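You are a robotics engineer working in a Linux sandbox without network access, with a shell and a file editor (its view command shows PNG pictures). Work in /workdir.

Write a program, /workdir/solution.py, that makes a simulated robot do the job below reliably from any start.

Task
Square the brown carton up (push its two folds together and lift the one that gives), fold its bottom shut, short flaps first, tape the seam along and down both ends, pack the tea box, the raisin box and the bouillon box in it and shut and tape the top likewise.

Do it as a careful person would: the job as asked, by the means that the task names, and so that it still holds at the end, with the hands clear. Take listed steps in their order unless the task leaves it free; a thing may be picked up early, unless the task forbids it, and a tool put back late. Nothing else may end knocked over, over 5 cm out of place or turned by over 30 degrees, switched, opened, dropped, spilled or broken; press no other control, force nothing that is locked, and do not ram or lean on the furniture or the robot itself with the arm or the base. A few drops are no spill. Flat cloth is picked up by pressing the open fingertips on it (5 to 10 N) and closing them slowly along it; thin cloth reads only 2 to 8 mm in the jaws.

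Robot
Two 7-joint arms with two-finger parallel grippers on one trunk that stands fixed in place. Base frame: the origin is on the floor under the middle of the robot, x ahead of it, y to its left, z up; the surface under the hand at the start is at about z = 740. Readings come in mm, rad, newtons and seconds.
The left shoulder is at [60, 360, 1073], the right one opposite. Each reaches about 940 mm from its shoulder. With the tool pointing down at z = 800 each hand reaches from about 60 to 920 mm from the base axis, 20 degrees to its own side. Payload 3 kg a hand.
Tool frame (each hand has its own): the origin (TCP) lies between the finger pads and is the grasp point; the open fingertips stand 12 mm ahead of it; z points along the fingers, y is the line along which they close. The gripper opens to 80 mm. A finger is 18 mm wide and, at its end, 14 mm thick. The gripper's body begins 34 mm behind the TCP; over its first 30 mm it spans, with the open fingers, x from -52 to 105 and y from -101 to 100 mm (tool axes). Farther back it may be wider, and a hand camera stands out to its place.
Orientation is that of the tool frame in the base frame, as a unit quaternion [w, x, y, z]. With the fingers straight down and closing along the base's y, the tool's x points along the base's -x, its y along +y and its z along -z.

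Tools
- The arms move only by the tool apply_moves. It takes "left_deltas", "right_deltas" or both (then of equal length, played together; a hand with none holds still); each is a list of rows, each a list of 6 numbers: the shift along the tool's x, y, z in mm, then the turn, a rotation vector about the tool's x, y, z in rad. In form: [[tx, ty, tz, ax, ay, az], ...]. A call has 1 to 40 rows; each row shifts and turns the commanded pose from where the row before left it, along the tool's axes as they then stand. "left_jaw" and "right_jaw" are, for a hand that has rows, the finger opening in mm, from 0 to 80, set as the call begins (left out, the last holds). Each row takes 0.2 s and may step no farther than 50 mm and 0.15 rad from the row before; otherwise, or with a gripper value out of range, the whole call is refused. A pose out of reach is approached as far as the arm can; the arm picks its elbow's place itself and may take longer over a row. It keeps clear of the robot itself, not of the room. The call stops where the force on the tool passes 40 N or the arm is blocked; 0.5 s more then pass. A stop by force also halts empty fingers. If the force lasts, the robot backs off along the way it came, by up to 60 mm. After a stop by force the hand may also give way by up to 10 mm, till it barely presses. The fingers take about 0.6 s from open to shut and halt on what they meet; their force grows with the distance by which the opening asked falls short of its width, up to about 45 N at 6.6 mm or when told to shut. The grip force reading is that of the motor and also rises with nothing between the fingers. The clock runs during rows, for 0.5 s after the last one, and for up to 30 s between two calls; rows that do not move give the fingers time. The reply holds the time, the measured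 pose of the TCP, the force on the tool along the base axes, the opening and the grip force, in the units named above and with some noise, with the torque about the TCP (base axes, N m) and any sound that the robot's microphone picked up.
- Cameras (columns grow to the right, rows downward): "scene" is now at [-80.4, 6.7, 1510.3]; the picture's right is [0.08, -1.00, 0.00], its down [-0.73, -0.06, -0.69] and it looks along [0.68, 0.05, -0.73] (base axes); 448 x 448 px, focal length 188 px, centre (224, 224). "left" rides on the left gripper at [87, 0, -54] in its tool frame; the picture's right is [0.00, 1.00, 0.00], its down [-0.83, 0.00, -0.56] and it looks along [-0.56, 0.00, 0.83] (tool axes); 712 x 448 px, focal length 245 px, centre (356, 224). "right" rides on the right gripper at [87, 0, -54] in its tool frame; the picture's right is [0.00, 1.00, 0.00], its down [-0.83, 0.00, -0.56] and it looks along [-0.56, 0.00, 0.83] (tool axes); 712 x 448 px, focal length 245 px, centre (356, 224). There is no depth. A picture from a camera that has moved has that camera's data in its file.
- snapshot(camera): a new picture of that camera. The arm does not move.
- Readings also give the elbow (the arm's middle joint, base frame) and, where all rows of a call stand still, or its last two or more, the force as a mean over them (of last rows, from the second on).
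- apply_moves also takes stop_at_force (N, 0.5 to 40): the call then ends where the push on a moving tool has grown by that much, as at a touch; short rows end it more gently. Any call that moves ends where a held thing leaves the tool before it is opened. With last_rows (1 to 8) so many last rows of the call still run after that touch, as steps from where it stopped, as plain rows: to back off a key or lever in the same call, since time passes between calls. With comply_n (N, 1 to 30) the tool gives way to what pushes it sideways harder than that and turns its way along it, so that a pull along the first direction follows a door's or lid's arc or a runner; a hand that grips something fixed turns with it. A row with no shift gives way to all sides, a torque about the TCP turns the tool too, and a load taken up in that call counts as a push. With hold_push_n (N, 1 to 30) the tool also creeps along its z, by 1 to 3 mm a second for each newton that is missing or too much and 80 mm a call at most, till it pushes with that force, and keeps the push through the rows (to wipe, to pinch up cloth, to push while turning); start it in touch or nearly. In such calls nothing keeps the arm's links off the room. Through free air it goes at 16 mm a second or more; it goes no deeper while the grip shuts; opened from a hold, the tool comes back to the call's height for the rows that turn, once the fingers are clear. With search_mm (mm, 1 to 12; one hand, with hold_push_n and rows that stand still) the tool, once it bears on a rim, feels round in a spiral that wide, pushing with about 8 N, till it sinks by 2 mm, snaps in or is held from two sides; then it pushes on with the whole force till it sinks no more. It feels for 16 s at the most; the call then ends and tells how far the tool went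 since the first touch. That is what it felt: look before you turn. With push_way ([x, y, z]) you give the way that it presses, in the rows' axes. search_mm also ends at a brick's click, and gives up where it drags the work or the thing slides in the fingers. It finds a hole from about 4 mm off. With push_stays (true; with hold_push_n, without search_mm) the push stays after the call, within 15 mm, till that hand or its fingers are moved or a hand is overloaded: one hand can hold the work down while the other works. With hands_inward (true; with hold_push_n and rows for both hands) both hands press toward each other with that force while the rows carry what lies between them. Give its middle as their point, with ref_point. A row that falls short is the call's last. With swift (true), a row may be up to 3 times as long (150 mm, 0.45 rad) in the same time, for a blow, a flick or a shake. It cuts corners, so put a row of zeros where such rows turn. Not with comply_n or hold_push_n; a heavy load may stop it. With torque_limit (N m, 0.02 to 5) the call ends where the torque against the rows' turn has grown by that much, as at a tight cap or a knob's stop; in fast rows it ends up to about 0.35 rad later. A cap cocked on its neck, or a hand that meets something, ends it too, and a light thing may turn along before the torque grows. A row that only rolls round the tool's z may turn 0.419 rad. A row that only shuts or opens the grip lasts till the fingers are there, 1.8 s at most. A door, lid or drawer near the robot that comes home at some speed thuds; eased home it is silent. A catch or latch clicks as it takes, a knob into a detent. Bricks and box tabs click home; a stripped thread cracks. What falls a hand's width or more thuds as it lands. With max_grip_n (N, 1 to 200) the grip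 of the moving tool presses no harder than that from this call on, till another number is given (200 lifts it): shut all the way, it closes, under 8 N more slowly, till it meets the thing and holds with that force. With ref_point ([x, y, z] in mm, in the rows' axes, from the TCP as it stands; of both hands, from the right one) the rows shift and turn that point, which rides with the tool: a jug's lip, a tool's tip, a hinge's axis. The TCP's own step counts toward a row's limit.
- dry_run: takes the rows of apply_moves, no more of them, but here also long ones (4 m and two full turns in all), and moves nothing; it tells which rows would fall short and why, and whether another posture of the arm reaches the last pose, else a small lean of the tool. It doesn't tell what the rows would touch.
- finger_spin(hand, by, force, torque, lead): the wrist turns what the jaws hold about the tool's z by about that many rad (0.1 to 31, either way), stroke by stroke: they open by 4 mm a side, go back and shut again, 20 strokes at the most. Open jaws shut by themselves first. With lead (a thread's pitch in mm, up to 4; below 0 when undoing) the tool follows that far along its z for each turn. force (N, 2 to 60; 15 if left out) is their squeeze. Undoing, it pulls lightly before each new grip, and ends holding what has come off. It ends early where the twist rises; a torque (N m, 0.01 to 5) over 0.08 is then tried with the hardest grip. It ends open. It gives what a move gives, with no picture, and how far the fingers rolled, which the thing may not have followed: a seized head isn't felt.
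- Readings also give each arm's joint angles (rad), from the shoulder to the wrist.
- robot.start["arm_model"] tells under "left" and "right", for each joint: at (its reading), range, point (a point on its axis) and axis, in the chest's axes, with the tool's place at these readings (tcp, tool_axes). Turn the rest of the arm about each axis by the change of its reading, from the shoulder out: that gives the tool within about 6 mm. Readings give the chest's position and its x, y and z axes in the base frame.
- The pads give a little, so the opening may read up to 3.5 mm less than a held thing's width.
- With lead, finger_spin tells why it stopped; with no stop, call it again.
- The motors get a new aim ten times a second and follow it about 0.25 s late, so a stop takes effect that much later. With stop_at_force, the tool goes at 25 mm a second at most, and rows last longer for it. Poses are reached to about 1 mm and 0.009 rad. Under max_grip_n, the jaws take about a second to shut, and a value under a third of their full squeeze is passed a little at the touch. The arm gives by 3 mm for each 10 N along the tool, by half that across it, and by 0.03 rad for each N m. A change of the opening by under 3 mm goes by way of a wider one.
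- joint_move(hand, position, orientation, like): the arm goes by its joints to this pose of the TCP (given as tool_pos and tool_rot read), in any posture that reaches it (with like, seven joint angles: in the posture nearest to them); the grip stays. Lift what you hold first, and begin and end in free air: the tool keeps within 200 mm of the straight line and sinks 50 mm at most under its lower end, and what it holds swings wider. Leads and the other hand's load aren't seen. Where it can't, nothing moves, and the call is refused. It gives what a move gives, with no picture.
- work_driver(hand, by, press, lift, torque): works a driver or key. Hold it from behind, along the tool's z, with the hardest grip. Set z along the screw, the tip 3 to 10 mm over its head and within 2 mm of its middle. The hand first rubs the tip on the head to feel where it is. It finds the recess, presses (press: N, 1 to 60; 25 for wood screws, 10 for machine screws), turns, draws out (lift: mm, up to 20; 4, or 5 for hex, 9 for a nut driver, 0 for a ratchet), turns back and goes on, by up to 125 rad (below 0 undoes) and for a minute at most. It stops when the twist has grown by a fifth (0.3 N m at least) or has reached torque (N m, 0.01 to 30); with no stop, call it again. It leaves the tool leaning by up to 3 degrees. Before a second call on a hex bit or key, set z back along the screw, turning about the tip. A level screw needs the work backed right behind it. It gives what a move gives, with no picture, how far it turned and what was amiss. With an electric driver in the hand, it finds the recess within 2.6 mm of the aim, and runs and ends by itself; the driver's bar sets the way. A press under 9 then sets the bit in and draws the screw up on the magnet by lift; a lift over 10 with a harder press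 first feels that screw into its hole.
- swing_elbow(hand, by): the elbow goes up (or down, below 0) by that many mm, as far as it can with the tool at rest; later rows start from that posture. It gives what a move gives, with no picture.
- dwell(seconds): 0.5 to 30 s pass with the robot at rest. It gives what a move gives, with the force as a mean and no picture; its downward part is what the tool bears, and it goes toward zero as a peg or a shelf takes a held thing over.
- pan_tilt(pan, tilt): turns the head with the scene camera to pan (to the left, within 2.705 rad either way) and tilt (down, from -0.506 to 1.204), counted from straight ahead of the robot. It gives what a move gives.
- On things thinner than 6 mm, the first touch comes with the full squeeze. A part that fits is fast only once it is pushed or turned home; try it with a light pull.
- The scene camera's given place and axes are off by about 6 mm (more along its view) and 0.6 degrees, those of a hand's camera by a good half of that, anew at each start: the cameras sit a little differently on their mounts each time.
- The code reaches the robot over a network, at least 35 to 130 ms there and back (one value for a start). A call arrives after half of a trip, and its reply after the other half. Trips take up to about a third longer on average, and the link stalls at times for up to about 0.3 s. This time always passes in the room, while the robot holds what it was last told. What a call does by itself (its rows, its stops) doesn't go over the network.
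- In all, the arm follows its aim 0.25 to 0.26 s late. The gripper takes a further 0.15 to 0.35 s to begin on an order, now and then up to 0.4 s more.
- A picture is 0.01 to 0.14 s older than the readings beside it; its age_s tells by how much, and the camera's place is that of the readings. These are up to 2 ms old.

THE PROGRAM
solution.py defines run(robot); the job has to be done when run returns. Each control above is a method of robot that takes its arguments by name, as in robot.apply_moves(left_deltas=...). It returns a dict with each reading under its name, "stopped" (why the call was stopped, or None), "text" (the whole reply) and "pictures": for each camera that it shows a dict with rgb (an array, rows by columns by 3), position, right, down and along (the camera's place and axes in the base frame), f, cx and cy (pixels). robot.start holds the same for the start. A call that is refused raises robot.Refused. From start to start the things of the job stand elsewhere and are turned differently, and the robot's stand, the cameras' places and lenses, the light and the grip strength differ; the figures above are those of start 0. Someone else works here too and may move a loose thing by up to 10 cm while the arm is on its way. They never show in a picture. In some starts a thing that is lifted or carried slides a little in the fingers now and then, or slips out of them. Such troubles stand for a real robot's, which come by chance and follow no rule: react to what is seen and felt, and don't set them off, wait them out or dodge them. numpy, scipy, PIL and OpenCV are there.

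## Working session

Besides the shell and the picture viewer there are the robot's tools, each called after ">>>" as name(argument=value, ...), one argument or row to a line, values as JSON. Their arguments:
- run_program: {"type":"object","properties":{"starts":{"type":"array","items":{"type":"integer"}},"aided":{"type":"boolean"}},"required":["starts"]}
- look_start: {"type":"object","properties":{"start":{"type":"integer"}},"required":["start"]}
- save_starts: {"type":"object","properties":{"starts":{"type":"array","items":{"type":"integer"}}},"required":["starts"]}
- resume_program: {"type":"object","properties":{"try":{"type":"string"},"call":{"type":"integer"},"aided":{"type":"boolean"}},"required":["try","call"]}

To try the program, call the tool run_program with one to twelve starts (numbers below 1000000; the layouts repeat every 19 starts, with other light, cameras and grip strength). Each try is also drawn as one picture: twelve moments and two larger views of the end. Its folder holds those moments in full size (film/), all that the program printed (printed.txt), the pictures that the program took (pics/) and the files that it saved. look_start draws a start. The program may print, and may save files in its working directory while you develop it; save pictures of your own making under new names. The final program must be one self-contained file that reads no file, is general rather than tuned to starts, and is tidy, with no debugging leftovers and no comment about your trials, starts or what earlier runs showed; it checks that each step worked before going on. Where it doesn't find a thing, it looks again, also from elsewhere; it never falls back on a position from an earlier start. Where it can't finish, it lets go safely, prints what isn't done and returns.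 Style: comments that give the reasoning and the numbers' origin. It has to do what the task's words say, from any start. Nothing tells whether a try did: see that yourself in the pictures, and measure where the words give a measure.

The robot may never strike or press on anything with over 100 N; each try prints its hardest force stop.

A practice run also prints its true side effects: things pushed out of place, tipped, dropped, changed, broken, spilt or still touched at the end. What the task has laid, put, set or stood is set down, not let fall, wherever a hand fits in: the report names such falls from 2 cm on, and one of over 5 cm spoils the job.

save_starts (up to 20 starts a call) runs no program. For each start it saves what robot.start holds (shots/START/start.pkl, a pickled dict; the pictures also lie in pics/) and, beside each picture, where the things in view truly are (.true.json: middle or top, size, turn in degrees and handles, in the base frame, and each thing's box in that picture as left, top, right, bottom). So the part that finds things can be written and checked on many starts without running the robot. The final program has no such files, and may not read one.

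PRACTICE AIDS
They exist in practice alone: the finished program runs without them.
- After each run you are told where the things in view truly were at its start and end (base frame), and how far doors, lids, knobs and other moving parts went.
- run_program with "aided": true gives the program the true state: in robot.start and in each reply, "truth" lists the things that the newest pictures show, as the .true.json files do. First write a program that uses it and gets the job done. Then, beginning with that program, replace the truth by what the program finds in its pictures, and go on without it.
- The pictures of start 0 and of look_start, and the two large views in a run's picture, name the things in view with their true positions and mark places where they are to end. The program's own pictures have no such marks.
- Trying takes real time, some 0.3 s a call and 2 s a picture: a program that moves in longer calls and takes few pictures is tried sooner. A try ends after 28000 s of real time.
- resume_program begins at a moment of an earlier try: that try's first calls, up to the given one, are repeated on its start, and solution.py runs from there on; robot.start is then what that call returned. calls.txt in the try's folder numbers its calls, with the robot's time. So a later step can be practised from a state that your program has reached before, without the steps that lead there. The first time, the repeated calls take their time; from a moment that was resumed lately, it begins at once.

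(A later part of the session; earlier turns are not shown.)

```bash
cd /workdir && sed -n 1,420p src/p4_job.py
```

```text
# ---------------------------------------------------------------- the job

# Where the hands go for the first look: x, y and the heading of the camera's side. Seeing the same
# things with the hand turned three ways tells how each camera sits on its mount.
SURVEY = [{"left": (590, 180, 180), "right": (590, -330, 180)},
          {"left": (620, 20, 230), "right": (620, -430, 130)},
          {"left": (690, 190, 100), "right": (690, -500, 260)}]
SEEN = 0.55         # share of its outline at which a thing counts as found
WORK_ROOM = 230.0   # the leaning hands and their cameras come low within this of the carton's middle
OVER_FLAPS = 970.0  # a box carried at this height clears the upright flap
TAIL = 45.0         # the tape goes this far down each end: just short of half the wall, as on the placard
# For packing a box is held by its top 10 mm, with the camera tipped up, so that the hand stays over the rim.
PACKING_GRIP = {"leans": (-12,), "depth": -2.0}


def footprint(box, frame):
    return frame.points(block(-box.size / 2, box.size / 2)[[0, 2, 6, 4]])[:, :2]


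def finger_room(box, frame):
    half = vec(14, box.size[1] / 2 + 24, 0)
    return frame.points(block(-half, half)[[0, 2, 6, 4]])[:, :2]


def gap(first, second):
    """The widest gap between two rectangles across any of their sides; below 0 they overlap."""
    sides = np.array([corners[i + 1] - corners[i] for corners in (first, second) for i in (0, 1)])
    a, b = (corners @ (sides.T / np.linalg.norm(sides, axis=1)) for corners in (first, second))
    return float(np.maximum(a.min(axis=0) - b.max(axis=0), b.min(axis=0) - a.max(axis=0)).max())


class Job:
    def __init__(self, robot):
        self.rig = Rig(robot)
        self.table = self.spot = self.gun_home = None
        self.carton = Carton("lying", False, 0, 0, 60, corner=178)
        self.carton.doubt[3:] = 0.01
        self.gun = Gun()
        self.boxes = [Box(name, size) for name, size in BOXES.items()]
        self.loads = {}     # hand: the pose at which it took up what it carries

    # ---- looking

    def find(self, thing, views):
        """Fits the thing where it was last, else near there, else anywhere. Returns whether it is seen."""
        best, found = SEEN, None
        for radius in (0, 40, 120, None):
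            for upset in (False, True):
                guess = copy.deepcopy(thing)
                if upset:
                    guess.upset()
                quality = match(guess, views, radius, self.table) - 0.08 * upset
                if quality > best:
                    best, found = quality, guess
                if best > 0.75 and radius == 0:
                    break
            if best > 0.75:
                break
        if found:
            vars(thing).update(vars(found))
        return found is not None

    def look(self, *hands):
        views = self.rig.look(*hands)
        for view in views:
            view.leave_out_floor(self.table)
        return views

    def survey(self):
        """Finds the table's edges and the things on it, and how the cameras sit."""
        things, views = [self.carton, self.gun] + self.boxes, []
        for offset in (vec(0, 0, 1020), vec(-40, -70, 1110), vec(20, 70, 970)):
            for stops in SURVEY:
                self.rig.move([{hand: (vec(x, y, 0) + offset, leaning(heading(side), 0))
                                for hand, (x, y, side) in stops.items()}], jaws=both(0))
                views = views[-4:] + self.rig.look(*SIDES)
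            self.rig.casts = {hand: view.cast for hand, view in zip(SIDES, views)}
            self.table = Table(views)
            for view in views:
                view.leave_out_floor(self.table)
            for thing in things:
                match(thing, views, None, self.table)
            fit(things, views, (10, 8, 6, 4, 3), list(self.rig.mounts.values()))
            missing = [thing.name for thing in things if not self.find(thing, views)]
            if not missing:
                break
        else:
            raise Trouble("not to be seen: " + ", ".join(missing))
        # Near the front edge the arms reach the far end of the seam; to the right there is room for the boxes.
        self.spot = Frame(max(645, self.table.front + 92), -30)
        # The flat carton's outline is the same after a half turn, but the slots between its upper
        # flaps lie off its middle, away from the fold that gives.
        frame = self.carton.frame()
        ahead, behind = (darkness(views, frame, end * (LENGTH - WIDTH) / 2) for end in (1, -1))
        print("SLOT", round(ahead, 2), round(behind, 2), frame.yaw)
        self.carton.state[2] = 90 + wrap(frame.yaw - 90 + 180 * (behind > ahead))

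    def lookout(self, hand, rise=0.0):
        """A pose above and beside the work, from which the camera has the whole carton in view."""
        out = heading(180 - 65 * SIDES[hand])
        height = self.carton.rim + 190 if self.carton.attitude == "standing" else 1050
        return self.spot.origin + 155 * out + (height + rise) * Z, leaning(out, 15)

    def see_carton(self, hands=tuple(SIDES)):
        for rise in (0, 70):
            self.rig.move([{hand: self.lookout(hand, rise) for hand in hands}], jaws=dict.fromkeys(hands, 0))
            views = self.look(*hands)
            if self.find(self.carton, views):
                return views
        raise Trouble("the carton does not look as it should")

    def expect(self, carton):
        """Checks by sight that a step has made the carton like this."""
        before, self.carton = self.carton, carton
        try:
            self.see_carton()
            if abs(carton.state[3] - 90) > 45:
                raise Trouble("the carton is not open")
        except Trouble:
            self.carton = before
            raise

    def feel(self, hands, axis, least, what):
        if min(abs(self.rig.force(hand) @ axis) for hand in hands) < least:
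            raise Trouble(f"{what} is not under the fingers")

    # ---- handling loose things

    def drag(self, hand, place, by, twist, jaw, depth):
        """Slides a thing over the table under the fingertips, which grip better than the table does."""
        out = turn(Z, -twist / 2) @ ((SHOULDERS[hand] - place) * (1, 1, 0))
        poses = [with_point(HEEL, leaning(out / norm(out), lean), place[2] * Z) for lean in (0, 10, 20, 30)]
        start, end = Frame(*place[:2]), Frame(*(place + by)[:2], twist)
        pose = next((pose for pose in poses if reaches(hand, start.pose(pose))), poses[-1])
        self.rig.go(hand, *(start.pose(shifted(pose, up * Z)) for up in (110, 60)), jaw=jaw)
        self.rig.go(hand, start.pose(shifted(pose, -12 * Z)), stop_at_force=6)
        rise = self.rig.pose(hand)[0][2] - pose[0][2]
        if abs(rise) < 10:
            pressed = shifted(pose, (rise - depth) * Z)
            self.rig.go(hand, *(start.toward(end, part).pose(pressed) for part in span(0, 1, 0.1)), step=15)
        self.rig.shift(hand, 110 * Z)

    def hover(self, hand, thing, grasp):
        """Brings the hand over a thing, and follows it till a picture from there shows it where it was thought."""
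        for _ in range(5):
            before = thing.state.copy()
            self.rig.go(hand, shifted(grasp(), 110 * Z), jaw=80)
            if not self.find(thing, self.look(hand)):
                self.seek(hand, thing)
            elif norm(thing.state - before) < 12:
                return
        raise Trouble(f"the {thing.name} does not stay in its place")

    def seek(self, hand, thing):
        """Looks for a thing from several places, and in each way that it can lie."""
        views = []
        self.rig.shift(hand, (1040 - self.rig.aim[hand][0][2]) * Z)
        for x, y, side in (stops[hand] for stops in SURVEY):
            self.rig.go(hand, (vec(x, y + 100 * SIDES[hand], 1040), leaning(heading(side), 0)))
            views += self.look(hand)
            if self.find(thing, views):
                return
        raise Trouble(f"the {thing.name} is not to be seen")

    def take(self, hand, pose, width, force, lift):
        """Grips what is at the pose and lifts it. Returns whether it came along."""
        self.rig.go(hand, shifted(pose, 45 * Z), jaw=width + 16, step=20)
        if not self.rig.go(hand, pose, stop_at_force=8) and abs(self.rig.grip(hand, 0, force) - width) < 6:
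            self.loads[hand] = pose
            return self.carry(hand, shifted(pose, lift * Z))
        self.rig.grip(hand, width + 16)
        self.rig.go(hand, shifted(pose, 110 * Z))
        return False

    def carry(self, hand, *poses, **options):
        """Moves with a thing in the hand. Returns whether it is still there."""
        try:
            self.rig.go(hand, *poses, **{"step": 30, **options})
        except Trouble:
            self.rig.shift(hand, 0 * Z, rest=4)
            if self.rig.width(hand) > 12:
                raise
        if self.rig.width(hand) <= 12:
            print("Something slipped out of the", hand, "hand.")
            del self.loads[hand]
        return hand in self.loads

    def put(self, hand, pose):
        """Sets what the hand carries down by feel, since it may have slid in the fingers."""
        height = max(self.rig.aim[hand][0][2] - pose[0][2], 40)
        if (self.carry(hand, shifted(pose, height * Z), shifted(pose, 40 * Z))
                and self.carry(hand, shifted(pose, -6 * Z), stop_at_force=6)):
            self.rig.grip(hand, self.rig.width(hand) + 16)
            del self.loads[hand]
            self.rig.shift(hand, 110 * Z)

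    def hold_on(self, box, leans=(0, 10, -10, 20, -20), depth=8.0):
        """The first grip across the box's width that the left arm reaches, in the box's frame; else None."""
        box.state[2] = 120 + wrap(box.state[2] - 120, 180)      # the half turn that suits the wrist
        holds = ((vec(0, 0, TABLE + box.size[2] - depth), leaning(X, lean)) for lean in leans)
        return next((hold for hold in holds if reaches("left", box.frame().pose(hold))), None)

    def approach(self, box, **grip):
        """Hovers over a box, or as near as the arm gets."""
        def grasp():
            hold = self.hold_on(box, **grip)
            if hold:
                return box.frame().pose(hold)
            out = (SHOULDERS["left"] - box.frame().origin) * (1, 1, 0)
            return box.frame().origin + out * (1 - 780 / norm(out)) + (TABLE + 40) * Z, leaning(out / norm(out), 15)
        self.hover("left", box, grasp)
        return self.hold_on(box, **grip)

    def parking_place(self, box):
        """The free place nearest the table's front left corner, with room for the fingers at every box."""
        half = box.size / 2
        others = [other for other in self.boxes if other is not box]
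        for x in np.arange(self.table.front + half[1] + 15, 810, 4):
            for y in np.arange(min(self.table.left - half[0] - 8, 420), self.spot.origin[1] + WORK_ROOM + half[0], -8):
                place = Frame(x, y, 90)
                if all(gap(mine(box, place), theirs(other, other.frame())) > least for other in others
                       for mine, theirs, least in ((footprint, footprint, 12), (finger_room, footprint, 2),
                                                   (footprint, finger_room, 2))):
                    return place
        return None

    def out_of_the_way(self, box):
        return (footprint(box, box.frame())[:, 1].min() > self.spot.origin[1] + WORK_ROOM - 6
                and self.hold_on(box, **PACKING_GRIP) is not None)

    def park(self, box):
        """Takes a box one step toward the side of the table: drags it into reach, or carries it there."""
        hold = self.approach(box)
        if hold is None:
            top = box.frame().points((0.25 * box.size[0] * -cos(box.state[2]), 0, TABLE + box.size[2]))
            self.drag("left", top, -70 * X, 0, jaw=0, depth=2)
            box.state[0] -= 70
            return
        place = self.parking_place(box)
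        if place and self.take("left", box.frame().pose(hold), box.size[1], 25, lift=60):
            self.put("left", place.pose(hold))
            box.state[:] = *self.rig.aim["left"][0][:2], place.yaw
            if not self.find(box, self.look("left")):
                self.seek("left", box)

    def clear_room(self):
        """Parks the boxes that lie where the carton will be worked on, or too far away to be packed."""
        def cost(box):
            room = min([gap(finger_room(box, box.frame()), footprint(other, other.frame()))
                        for other in self.boxes if other is not box] + [0])
            return box.state[0] - 100 * room + 500 * (self.hold_on(box) is None)

        for _ in range(12):
            waiting = [box for box in self.boxes if not self.out_of_the_way(box)]
            if not waiting:
                return
            box = min(waiting, key=cost)
            if not self.parking_place(box):
                # A box that lies askew at the side wastes room there.
                box = max(self.boxes, key=lambda other: (other not in waiting) * (1 + abs(cos(other.state[2]))))
            self.park(box)
        raise Trouble("the boxes are still in the way")

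    # ---- setting the carton up

    def lay_straight(self):
        """Slides the flat carton to the work spot, with its folds left and right."""
        goal = Frame(self.table.front + 112, self.spot.origin[1] - 55, 90)
        for _ in range(8):
            self.see_carton()
            now = self.carton.frame()
            way, twist = goal.origin - now.origin, wrap(goal.yaw - now.yaw)
            if norm(way) < 15 and abs(twist) < 5:
                return
            # It is turned only at the spot, where its corners sweep nothing.
            twist = np.clip(twist, -50, 50) if norm(way) < 50 or abs(twist) < 8 else 0
            self.drag("right", now.origin + (TABLE + 2 * BOARD) * Z, way, twist, jaw=80, depth=9)
            self.carton.state[:3] += *way[:2], twist
        raise Trouble("the flat carton would not slide into place")

    def open_up(self):
        """Pushes the two folds together and lifts the right one, which gives, along its arc."""
        self.lay_straight()
        frame, fold = self.carton.frame(90), (LENGTH + WIDTH) / 2

        def left(y, z, lean):
            return frame.pose(with_point(TOE, leaning(Y, lean), (0, fold + y, TABLE + z)))

        def right(y, z, lean, point=TOE):
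            return frame.pose(with_point(point, leaning(-Y, -lean), (0, y - fold, TABLE + z)))

        def lifted(angle, push):
            return right(WIDTH * (1 - cos(angle)) + push, 9 + WIDTH * sin(angle), 10 + angle / 4, TOE - 7 * Z)

        self.rig.move([{"left": left(15, 110, 4), "right": right(-15, 110, 12)}], jaws=both(60))
        self.rig.move([{"left": left(10, 14, 4), "right": right(-10, 21, 12)}], step=20)
        self.rig.move([{"left": left(10, 0, 4), "right": right(-10, 6, 12)}], step=2)
        self.rig.move([{"left": left(-11, 0, 4), "right": right(9, 6, 12)}, {"right": right(10, 22, 12)}], step=3.5, rest=5)
        legs = []
        for angle in (20, 35, 50, 65, 80, 90, 100, 110, 115):
            # Only the flat carton needs a hard push. The left fingers lean back as their wall comes over.
            push = np.interp(angle, (20, 35, 60), (9, 5, 2))
            z, lean = (np.interp(angle, (20, 90, 115), values) for values in ((0, 9, 35), (4, 22, 44)))
            y = 2 * sin(angle) - push + max(0, -z * cos(angle) / sin(angle))
            legs.append({"left": left(y, z, lean), "right": lifted(angle, push)})
        self.rig.move(legs + [{"right": lifted(angle, 0)} for angle in (105, 95, 85, 75)], step=7)
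        self.rig.move([{"left": shifted(self.rig.aim["left"], vec(0, 30, 130)),
                        "right": shifted(self.rig.aim["right"], vec(0, -60, 60))}])
        self.expect(Carton("lying", False, *frame.points((0, 25, 0))[:2], frame.yaw + 90, corner=114))

    def stand_up(self):
        """Takes the open sleeve between both hands and tips it onto one end, at the work spot."""
        frame, spot = self.carton.frame(90), self.spot
        squeeze, lying, standing = END - 3.5, BOARD + WIDTH / 2, TABLE + OPEN
        self.rig.move([clamp(frame, 0, TABLE + lying + 130, 180, -20), clamp(frame, 0, TABLE + lying, 145, -40)], jaws=both(50))
        self.rig.move([clamp(frame, 0, TABLE + lying, half, -40) for half in (135, 125, 118, 113, 109, 106, squeeze)])
        self.rig.move([clamp(frame.toward(spot, tip / 90), 0, TABLE + 8 + OPEN * sin(tip) + lying * cos(tip), squeeze, tip - 40)
                       for tip in span(0, 90, 5)] + [clamp(spot, 0, standing - 1, squeeze, 50)], step=6)
        self.rig.move([clamp(spot, 0, standing, half, 50) for half in (107, 111, 116, 122, 130)]
                      + [clamp(spot, 0, standing + 60, 190, 20), clamp(spot, 0, standing + OPEN + 50, 190, 0)])
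        self.expect(Carton("standing", False, *spot.origin[:2], 92, corner=78))

    def square(self):
        """Shears the sleeve past square by as much as its corners spring back, about 40 degrees."""
        def hands(frame, shear, half, z=TABLE + OPEN):
            return {hand: frame.pose(with_point(TOE, leaning(side * Y, 45),
                                                (side * END * sin(shear), side * (half - END * (1 - cos(shear))), z)))
                    for hand, side in SIDES.items()}

        shear = 38.0
        for _ in range(4):
            frame, high = self.carton.frame(90), TABLE + 2 * OPEN + 50
            self.rig.move([hands(frame, 0, 190, high), hands(frame, 0, 160)], jaws=both(80))
            closing = [hands(frame, 0, END + room) for room in (30, 22, 15, 8, 3, -2)]
            shearing = [hands(frame, angle, END - 6) for angle in span(0, shear, 3)]
            self.rig.move(closing + shearing, rest=3)
            self.rig.move(shearing[::-1] + closing[::-1] + [hands(frame, 0, 180, high)])
            self.carton.state[3] = 88
            self.see_carton()
            # The short flaps clear the long ones while the corners are within 2.6 degrees of square.
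            if abs(self.carton.state[3] - 90.5) < 1.8:
                return
            shear += 90.5 - self.carton.state[3]
        raise Trouble("the carton would not stay square")

    # ---- shutting an end

    def fold_short_flaps(self):
        """Folds both short flaps well into the carton, so that they spring back no farther than half shut."""
        frame, crease = self.carton.frame(90), self.carton.middle + SHORT_CREASE

        def hands(fold, up=0.0, out=0.0):
            # Turned by 28 degrees, the gripper's body just passes between the upright long flaps.
            radius = np.interp(fold, (-50, -10, 90, 130), (60, 50, 48, 44))
            return {hand: frame.pose(at_flap(vec(10, side * (END + out), crease + up), side * Y, fold, radius,
                                             turn(X, -45 * side) @ turn(Z, -28 * side) @ DOWN))
                    for hand, side in SIDES.items()}

        first = min(self.carton.flaps[:2]) - 15
        self.rig.move([hands(first, 110, 35), hands(first, 15, 35)], jaws=both(0))
        self.rig.move([hands(fold) for fold in span(first, 120, 6)], step=10, rest=4)
        self.feel(SIDES, Z, 2, "a short flap")
        self.rig.move([hands(fold) for fold in span(120, 15, 15)] + [hands(10, 60), hands(10, 130, 40)])
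        self.carton.flaps[:2] = 60
        self.see_carton()

    def pinch(self, frame, up=0.0):
        """The right hand at the upright long flap on the carton's -b side."""
        return frame.pose((vec(0, -SIDE, self.carton.rim + 50 + up), DOWN))

    def pinch_flap(self):
        lean = 62 * sin(self.carton.flaps[3])
        frame = self.carton.frame()
        over = shifted(self.pinch(frame), frame.R @ (lean * Y))
        self.rig.go("right", shifted(over, 90 * Z), shifted(over, 50 * Z), jaw=50)
        if self.rig.go("right", over, self.pinch(frame), stop_at_force=12) or not 0.5 < self.rig.grip("right", 0) < 7:
            raise Trouble("the long flap did not come between the fingers")

    def swivel(self, yaw):
        """Turns the carton by the pinched flap, and brings it back to the work spot."""
        start, end = self.carton.frame(), Frame(*self.spot.origin[:2], yaw)
        self.rig.go("right", *(self.pinch(start.toward(end, part), 0.5) for part in span(0, 1, 1 / 15)))
        self.rig.grip("right", 40)
        self.rig.shift("right", 80 * Z)
        self.carton.state[:3] = *end.origin[:2], yaw
        self.see_carton()

    def folding(self, hand, fold, up=0.0, out=0.0):
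        """An open hand at the outside of the long flap on its side. The left one works toward the near end."""
        side, left = SIDES[hand], hand == "left"
        radius = np.interp(fold, (0, 40, 85), (60 if left else 69, 55, 50))
        return self.carton.frame().pose(at_flap(vec(-35 * left, side * (SIDE + out), self.carton.rim + up), side * Y,
                                                fold, radius, leaning(side * Y, 40 if left else 45)))

    def fold_long_flaps(self):
        """Folds the long flaps over the short ones, one after the other."""
        rig, flaps = self.rig, self.carton.flaps

        def holding(up):
            return self.carton.frame().pose(with_point(HEEL, leaning(Y, 8), (0, 30, self.carton.rim + up)))

        # A left finger on each short flap keeps them under the long one, and the carton on the table.
        first = min(flaps[3], 10) - 20
        rig.move([{"left": holding(110), "right": self.folding("right", first, up=60, out=10)},
                  {"right": self.folding("right", first)}], jaws=both(80))
        if max(flaps[2:]) < 25:
            rig.go("left", *(holding(up) for up in [80, *span(55, -12 if self.carton.sealed else -3, 8)]))
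        rig.go("right", *(self.folding("right", fold) for fold in span(first, 80, 5)), step=8)
        rig.go("left", holding(110))
        rig.go("right", self.folding("right", 92, up=-8), step=4)
        self.feel(["right"], Z, 6, "the first long flap")
        first = min(flaps[2], 10) - 20
        rig.go("left", self.folding("left", first, 110, 35), self.folding("left", first, 10, 35))
        rig.go("left", *(self.folding("left", fold) for fold in span(first, 85, 5)), step=12)
        self.hold_seam()

    def hold_seam(self):
        """The left hand takes over both long flaps, so that the right one is free for the tape gun."""
        self.rig.go("left", *(on_seam(self.carton.frame(), -45, 0, self.carton.rim + up) for up in (7, -6)), step=6)
```

```bash
cd /workdir && sed -n 420,700p src/p4_job.py
```

```text
        self.rig.go("left", *(on_seam(self.carton.frame(), -45, 0, self.carton.rim + up) for up in (7, -6)), step=6)
        self.rig.go("right", self.folding("right", 90, up=40), self.lookout("right"))
        self.feel(["left"], Z, 6, "the seam")
        self.carton.flaps[:] = 90
        self.see_carton(["right"])

    # ---- taping

    def gun_grasp(self):
        return self.gun.frame().pose((GUN_GRIP + (TABLE + GUN_HEIGHT) * Z, GUN_HOLD))

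    def rolling(self, x, z, pitch, y=0.0):
        """The right hand with the gun upright, its roller at x and z from the seam's middle, the handle tipped back."""
        gun = turn(Y, -pitch) @ axes(-Y, -Z)
        return self.carton.frame().pose((vec(x, y, self.carton.rim + z) + gun @ (GUN_GRIP - GUN_ROLLER), gun @ GUN_HOLD))

    def fetch_gun(self):
        for _ in range(4):
            self.hover("right", self.gun, lambda: shifted(self.gun_grasp(), 50 * Z))
            if self.gun.flipped:
                raise Trouble("the tape gun lies upside down")
            self.gun_home = self.gun_home or self.gun_grasp()
            if self.take("right", self.gun_grasp(), HANDLE_WIDTH, 200, lift=180):
                self.loads["right"] = self.gun_home
                return
        raise Trouble("the tape gun would not stay in the hand")

    def roll_tape(self):
        """Rolls one strip up the far end, along the seam and down the near end, and tears it off on the blade."""
        frame, rim, rig = self.carton.frame(), self.carton.rim, self.rig
        wall, top = END + BOARD / 2 + ROLLER_RADIUS, BOARD / 2 + ROLLER_RADIUS    # the roller's axle at a touch
        slack = np.zeros(3)

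        def roll(*stations, step=6):
            rig.go("right", *(shifted(self.rolling(*station), slack) for station in stations), step=step, rest=3)

        def press(toward, least):
            """Corrects the path till the roller presses a little more than `least`. Much more would pry the grip."""
            toward = frame.R @ toward
            for _ in range(8):
                excess = (weight - rig.force("right")) @ toward - least
                if 0 < excess < 6:
                    return
                slack[:] -= 3 * np.sign(excess) * toward
                rig.shift("right", -3 * np.sign(excess) * toward, rest=3)
            raise Trouble("the roller does not bear on the carton")

        rig.go("right", self.rolling(95, 90, 40, -150), self.rolling(95, 80, 40), step=30)
        roll((wall + 15, 28, 0), (wall + 15, -TAIL, 0), step=15)
        weight = rig.force("right")
        roll((wall - 4, -TAIL, 0))
        press(-X, 2.8)
        roll((wall - 4, -2, 0), (wall - 6, 6, 10), (wall - 15, 7, 25), (wall - 35, top - 7, 40))
        press(-Z, 5)
        roll((35, top - 7, 40), step=8)
        press(-Z, 5)
        # The tape holds the far half shut now, so the left hand makes way and comes down behind the roller.
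        rig.go("left", on_seam(frame, -45, 90, rim + 73), on_seam(frame, 35, 90, rim + 73))
        slack[:2] = 0
        roll((-85, top - 6, 40), step=10)
        rig.go("left", on_seam(frame, 55, 0, rim + 23), on_seam(frame, 55, 0, rim - 6), step=12)
        roll((1 - wall, top - 5, 40), (-9 - wall, 7, 40), (-9 - wall, -11, 70), (2 - wall, -11, 70), step=8)
        press(X, 3.5)
        roll((2 - wall, -TAIL, 70))
        roll((-15 - wall, -TAIL, 70))
        for away in (70, 90, 110, 130, 150):
            roll((-away - wall, 5 - TAIL, 35), step=12)
            if rig.heard("snap"):
                break
        else:
            raise Trouble("the tape did not tear off")
        rig.move([{"left": on_seam(frame, 35, 120, rim + 110), "right": self.rolling(-190, 50, 20, -90)}], step=30)
        rig.move([{"left": self.lookout("left"), "right": self.rolling(-30, 70, 35, -230)}], step=30)

    def taped(self):
        """Whether tape shows all along the seam and down both ends. It is a deeper brown than the bare card."""
        def covered(view, strip):
            middle, *beside = (np.median(view.read(view.tint, view.project(self.carton.frame().points(
                [(x, y + dy, self.carton.rim + z) for x, z in strip for dy in (-8, 8)]))), axis=0) for y in (0, -55, 55))
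            return (middle - np.mean(beside, axis=0)) @ heading(300)[:2]

        views = self.see_carton()
        seam = [max(covered(view, [(x + dx, BOARD / 2) for dx in range(-12, 13, 4)]) for view in views) for x in range(-90, 91, 30)]
        self.rig.move([{hand: self.carton.frame().pose((radius * heading(bearing) + (self.carton.rim + 65) * Z, leaning(heading(bearing), lean)))
                        for hand, bearing, radius, lean in (("left", 42, 172, -10), ("right", 205, 150, 0))}])
        ends = [covered(view, [(end * (END + BOARD / 2), -z) for z in range(16, 33, 4)])
                for view, end in zip(self.look(*SIDES), (1, -1))]
        print("TAPE", np.round(seam, 2).tolist(), np.round(ends, 2).tolist())
        self.rig.move([{hand: self.lookout(hand) for hand in SIDES}])
        return min(seam + ends) > 0.12

    def put_gun_back(self):
        """Lays the gun where it was taken from, and picks it up once more if it fell short of there."""
        for _ in range(3):
            if "right" not in self.loads:
                self.fetch_gun()
            self.put("right", self.gun_home)
            self.rig.go("right", shifted(self.gun_home, 170 * Z), jaw=80)
            if self.find(self.gun, self.look("right")):
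                miss = row(self.gun_home, self.gun_grasp())
                if norm(miss[:3]) < 25 and norm(miss[3:]) < math.radians(12):
                    self.gun_home = None
                    return
        raise Trouble("the tape gun is not back in its place")

    def tape(self):
        if self.rig.force("left")[2] < 6:
            self.fold_long_flaps()
        self.fetch_gun()
        self.roll_tape()
        self.put_gun_back()
        if not self.taped():
            raise Trouble("the tape does not cover the seam and both ends")

    def turn_seam_ahead(self):
        self.pinch_flap()
        self.swivel(0)

    # ---- packing

    def tip_over(self):
        """Tips the carton toward the robot by a quarter turn, which is all that the wrists have room for."""
        frame, rig, squeeze, on_end = self.carton.frame(), self.rig, SIDE - 3.5, LENGTH / 2 + BOARD
        # Where the hands hold, and how high that is before and after. The second hold is
        # 12 nearer the opening, so that the grippers end clear of the table.
        x, before, below, attitude = {"standing": (0, OPEN, on_end, "on end"),
                                      "on end": (12, on_end, SEALED + 12, "standing")}[self.carton.attitude]
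        rig.move([clamp(frame, x, 1020, 170, 10), clamp(frame, x, TABLE + before, 120, 50)], jaws=both(50))
        rig.move([clamp(frame, x, TABLE + before, half, 50) for half in (105, 95, 88, 83, 78, squeeze)], rest=3)
        self.feel(SIDES, Y, 3, "the carton")
        rig.move([clamp(frame.toward(self.spot, tip / 90), x * (1 - tip / 90), TABLE + 6 + before * cos(tip) + below * sin(tip),
                        squeeze, 50 - tip) for tip in span(0, 90, 6)], step=8)
        rig.move([clamp(self.spot, 0, TABLE + below, half, -40) for half in (squeeze, 83)], step=3)
        rig.move([clamp(self.spot, 0, TABLE + below, 97, -40), clamp(self.spot, 0, 920, 115, -20), clamp(self.spot, 0, 1000, 140, 0)])
        self.expect(Carton(attitude, True, *self.spot.origin[:2], 0))

    def bend_out(self, frame, hands, half, crease, farthest, leans):
        """Bends flaps outward so far that they stay out, since the hand is wider than the opening."""
        def at(fold, up=0.0):
            lean = np.interp(fold, (-120, 0), leans)
            return {hand: frame.pose(at_flap(vec(0, SIDES[hand] * half, self.carton.middle + crease + up),
                                             SIDES[hand] * Y, fold, 56, leaning(SIDES[hand] * Y, lean), inside=True))
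                    for hand in hands}

        self.rig.move([at(4, 70)], jaws=dict.fromkeys(hands, 70))
        self.rig.move([at(fold) for fold in span(4, farthest, 6)], step=10, rest=4)
        self.feel(hands, Z, 1.5, "a flap")
        self.rig.move([at(fold) for fold in span(farthest, -30, 15)] + [at(-30, 80)])

    def spread_long_flap(self):
        """Bends one long flap out and turns it toward the robot. The other stays upright, to hold the carton by."""
        self.pinch_flap()
        if self.carton.flaps[2] > -40:
            self.bend_out(self.carton.frame(), ["left"], SIDE, LONG_CREASE, -130, (15, 36))
            self.rig.go("left", shifted(self.lookout("left"), 100 * Y))
            self.carton.flaps[2] = -66
        self.swivel(90)

    def spread_short_flaps(self):
        self.bend_out(self.carton.frame(90), SIDES, END, SHORT_CREASE, -120, (25, 25))
        self.carton.flaps[:2] = -60
        self.see_carton()

    def stow(self, box, side):
        """Sets the box in the hand down in the carton: at its right end (side -1), its left end (1) or between (0)."""
        # At the ends the hand rolls by 22 degrees, so that its body clears the end wall.
        roll = 22 * side
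        height = TABLE + 2 * BOARD + (box.size[2] + 2) * cos(roll) + box.size[1] / 2 * abs(sin(roll))
        pose = self.carton.frame(90).pose((vec(-4, 48 * side, height), turn(X, roll) @ leaning(-X, -12)))
        over = shifted(pose, (OVER_FLAPS - height) * Z)
        if self.carry("left", over, shifted(pose, 110 * Z)) and self.carry("left", shifted(pose, -4 * Z), stop_at_force=5):
            if self.rig.pose("left")[0][2] > self.carton.rim - 12:
                raise Trouble(f"the {box.name} does not go down into the carton")
            self.rig.grip("left", box.size[1] + 6)
            del self.loads["left"]
        self.rig.shift("left", (OVER_FLAPS - self.rig.aim["left"][0][2]) * Z)

    def holds(self, box):
        """Whether the box's colour shows on the carton's floor, over at least a third of its smaller face."""
        frame = self.carton.frame(90)
        self.rig.go("left", frame.pose((vec(65, 0, OVER_FLAPS + 30), DOWN)), jaw=80)
        view, = self.look("left")
        floor = frame.points([(x, y, TABLE + 40) for x in range(-74, 75, 2) for y in range(-104, 105, 2)])
        area = 4 * view.read(view.mask(box.colour).astype(np.float32), view.project(floor)).sum()
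        print("AREA", box.name, area, box.size[0] * box.size[1], [round(4 * view.read(view.mask(c).astype(np.float32), view.project(floor)).sum()) for c in BOXES])
        return area > box.size[0] * box.size.min() / 3

    def pack(self, name, side):
        box = next(box for box in self.boxes if box.colour == name)
        self.rig.move([{hand: shifted(self.lookout(hand), SIDES[hand] * 130 * Y) for hand in SIDES}])
        for _ in range(6):
            hold = self.approach(box, **PACKING_GRIP)
            if hold is None:
                self.park(box)
            elif self.take("left", box.frame().pose(hold), box.size[1], 25, lift=OVER_FLAPS - hold[0][2]):
                self.stow(box, side)
                if self.holds(box):
                    self.see_carton(["left"])
                    self.boxes.remove(box)
                    return
                self.rig.go("left", shifted(self.lookout("left"), 130 * Y))
        raise Trouble(f"the {box.name} is not in the carton")

    # ---- when a step fails

    def let_go(self):
        """Backs both hands out of the work, and sets what they carry down where it came from."""
        for hand in reversed(SIDES):
            if hand in self.loads and self.carry(hand, shifted(self.rig.aim[hand], 120 * Z)):
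                self.put(hand, self.loads[hand])
        for hand in SIDES:
            if 1.5 < self.rig.width(hand) < 12:
                self.rig.grip(hand, 30)
        backed = {hand: shifted(pose, -50 * pose[1][:, 2]) for hand, pose in self.rig.aim.items()}
        self.rig.move([backed, {hand: shifted(pose, max(0, 1050 - pose[0][2]) * Z) for hand, pose in backed.items()}], step=15)

    def attempt(self, name, step):
        """Does a step, and after a mishap takes a fresh look and does it again, twice at most."""
        for _ in range(2):
            try:
                return step()
            except Trouble as trouble:
                print(f"Trying again to {name}: {trouble}")
            self.let_go()
            if self.spot:
                self.see_carton()
        return step()

    def steps(self):
        def shutting(end):
            return [(f"fold the {end}'s short flaps", self.fold_short_flaps),
                    (f"turn the {end}'s seam ahead", self.turn_seam_ahead),
                    (f"fold the {end}'s long flaps", self.fold_long_flaps),
                    (f"tape the {end}", self.tape)]

        return [("find the things", self.survey),
                ("make room", self.clear_room),
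                ("open the carton", self.open_up),
                ("stand it up", self.stand_up),
                ("square it", self.square),
                *shutting("bottom"),
                ("tip the carton on end", self.tip_over),
                ("tip it onto its bottom", self.tip_over),
                ("spread a long flap", self.spread_long_flap),
                ("spread the short flaps", self.spread_short_flaps),
                *((f"pack the {name} box", functools.partial(self.pack, name, side)) for name, side in zip(BOXES, (-1, 1, 0))),
                *shutting("top")]


def run(robot):
    job = Job(robot)
    steps = job.steps()
    for number, (name, step) in enumerate(steps):
        try:
            job.attempt(name, step)
        except Trouble as trouble:
            print(f"Could not {name}: {trouble}")
            print("Not done:", "; ".join(name for name, _ in steps[number:]))
            try:
                job.let_go()
            except Trouble as hindrance:
                print("Could not clear the hands:", hindrance)
            return
    print("The carton is packed and taped.")
```

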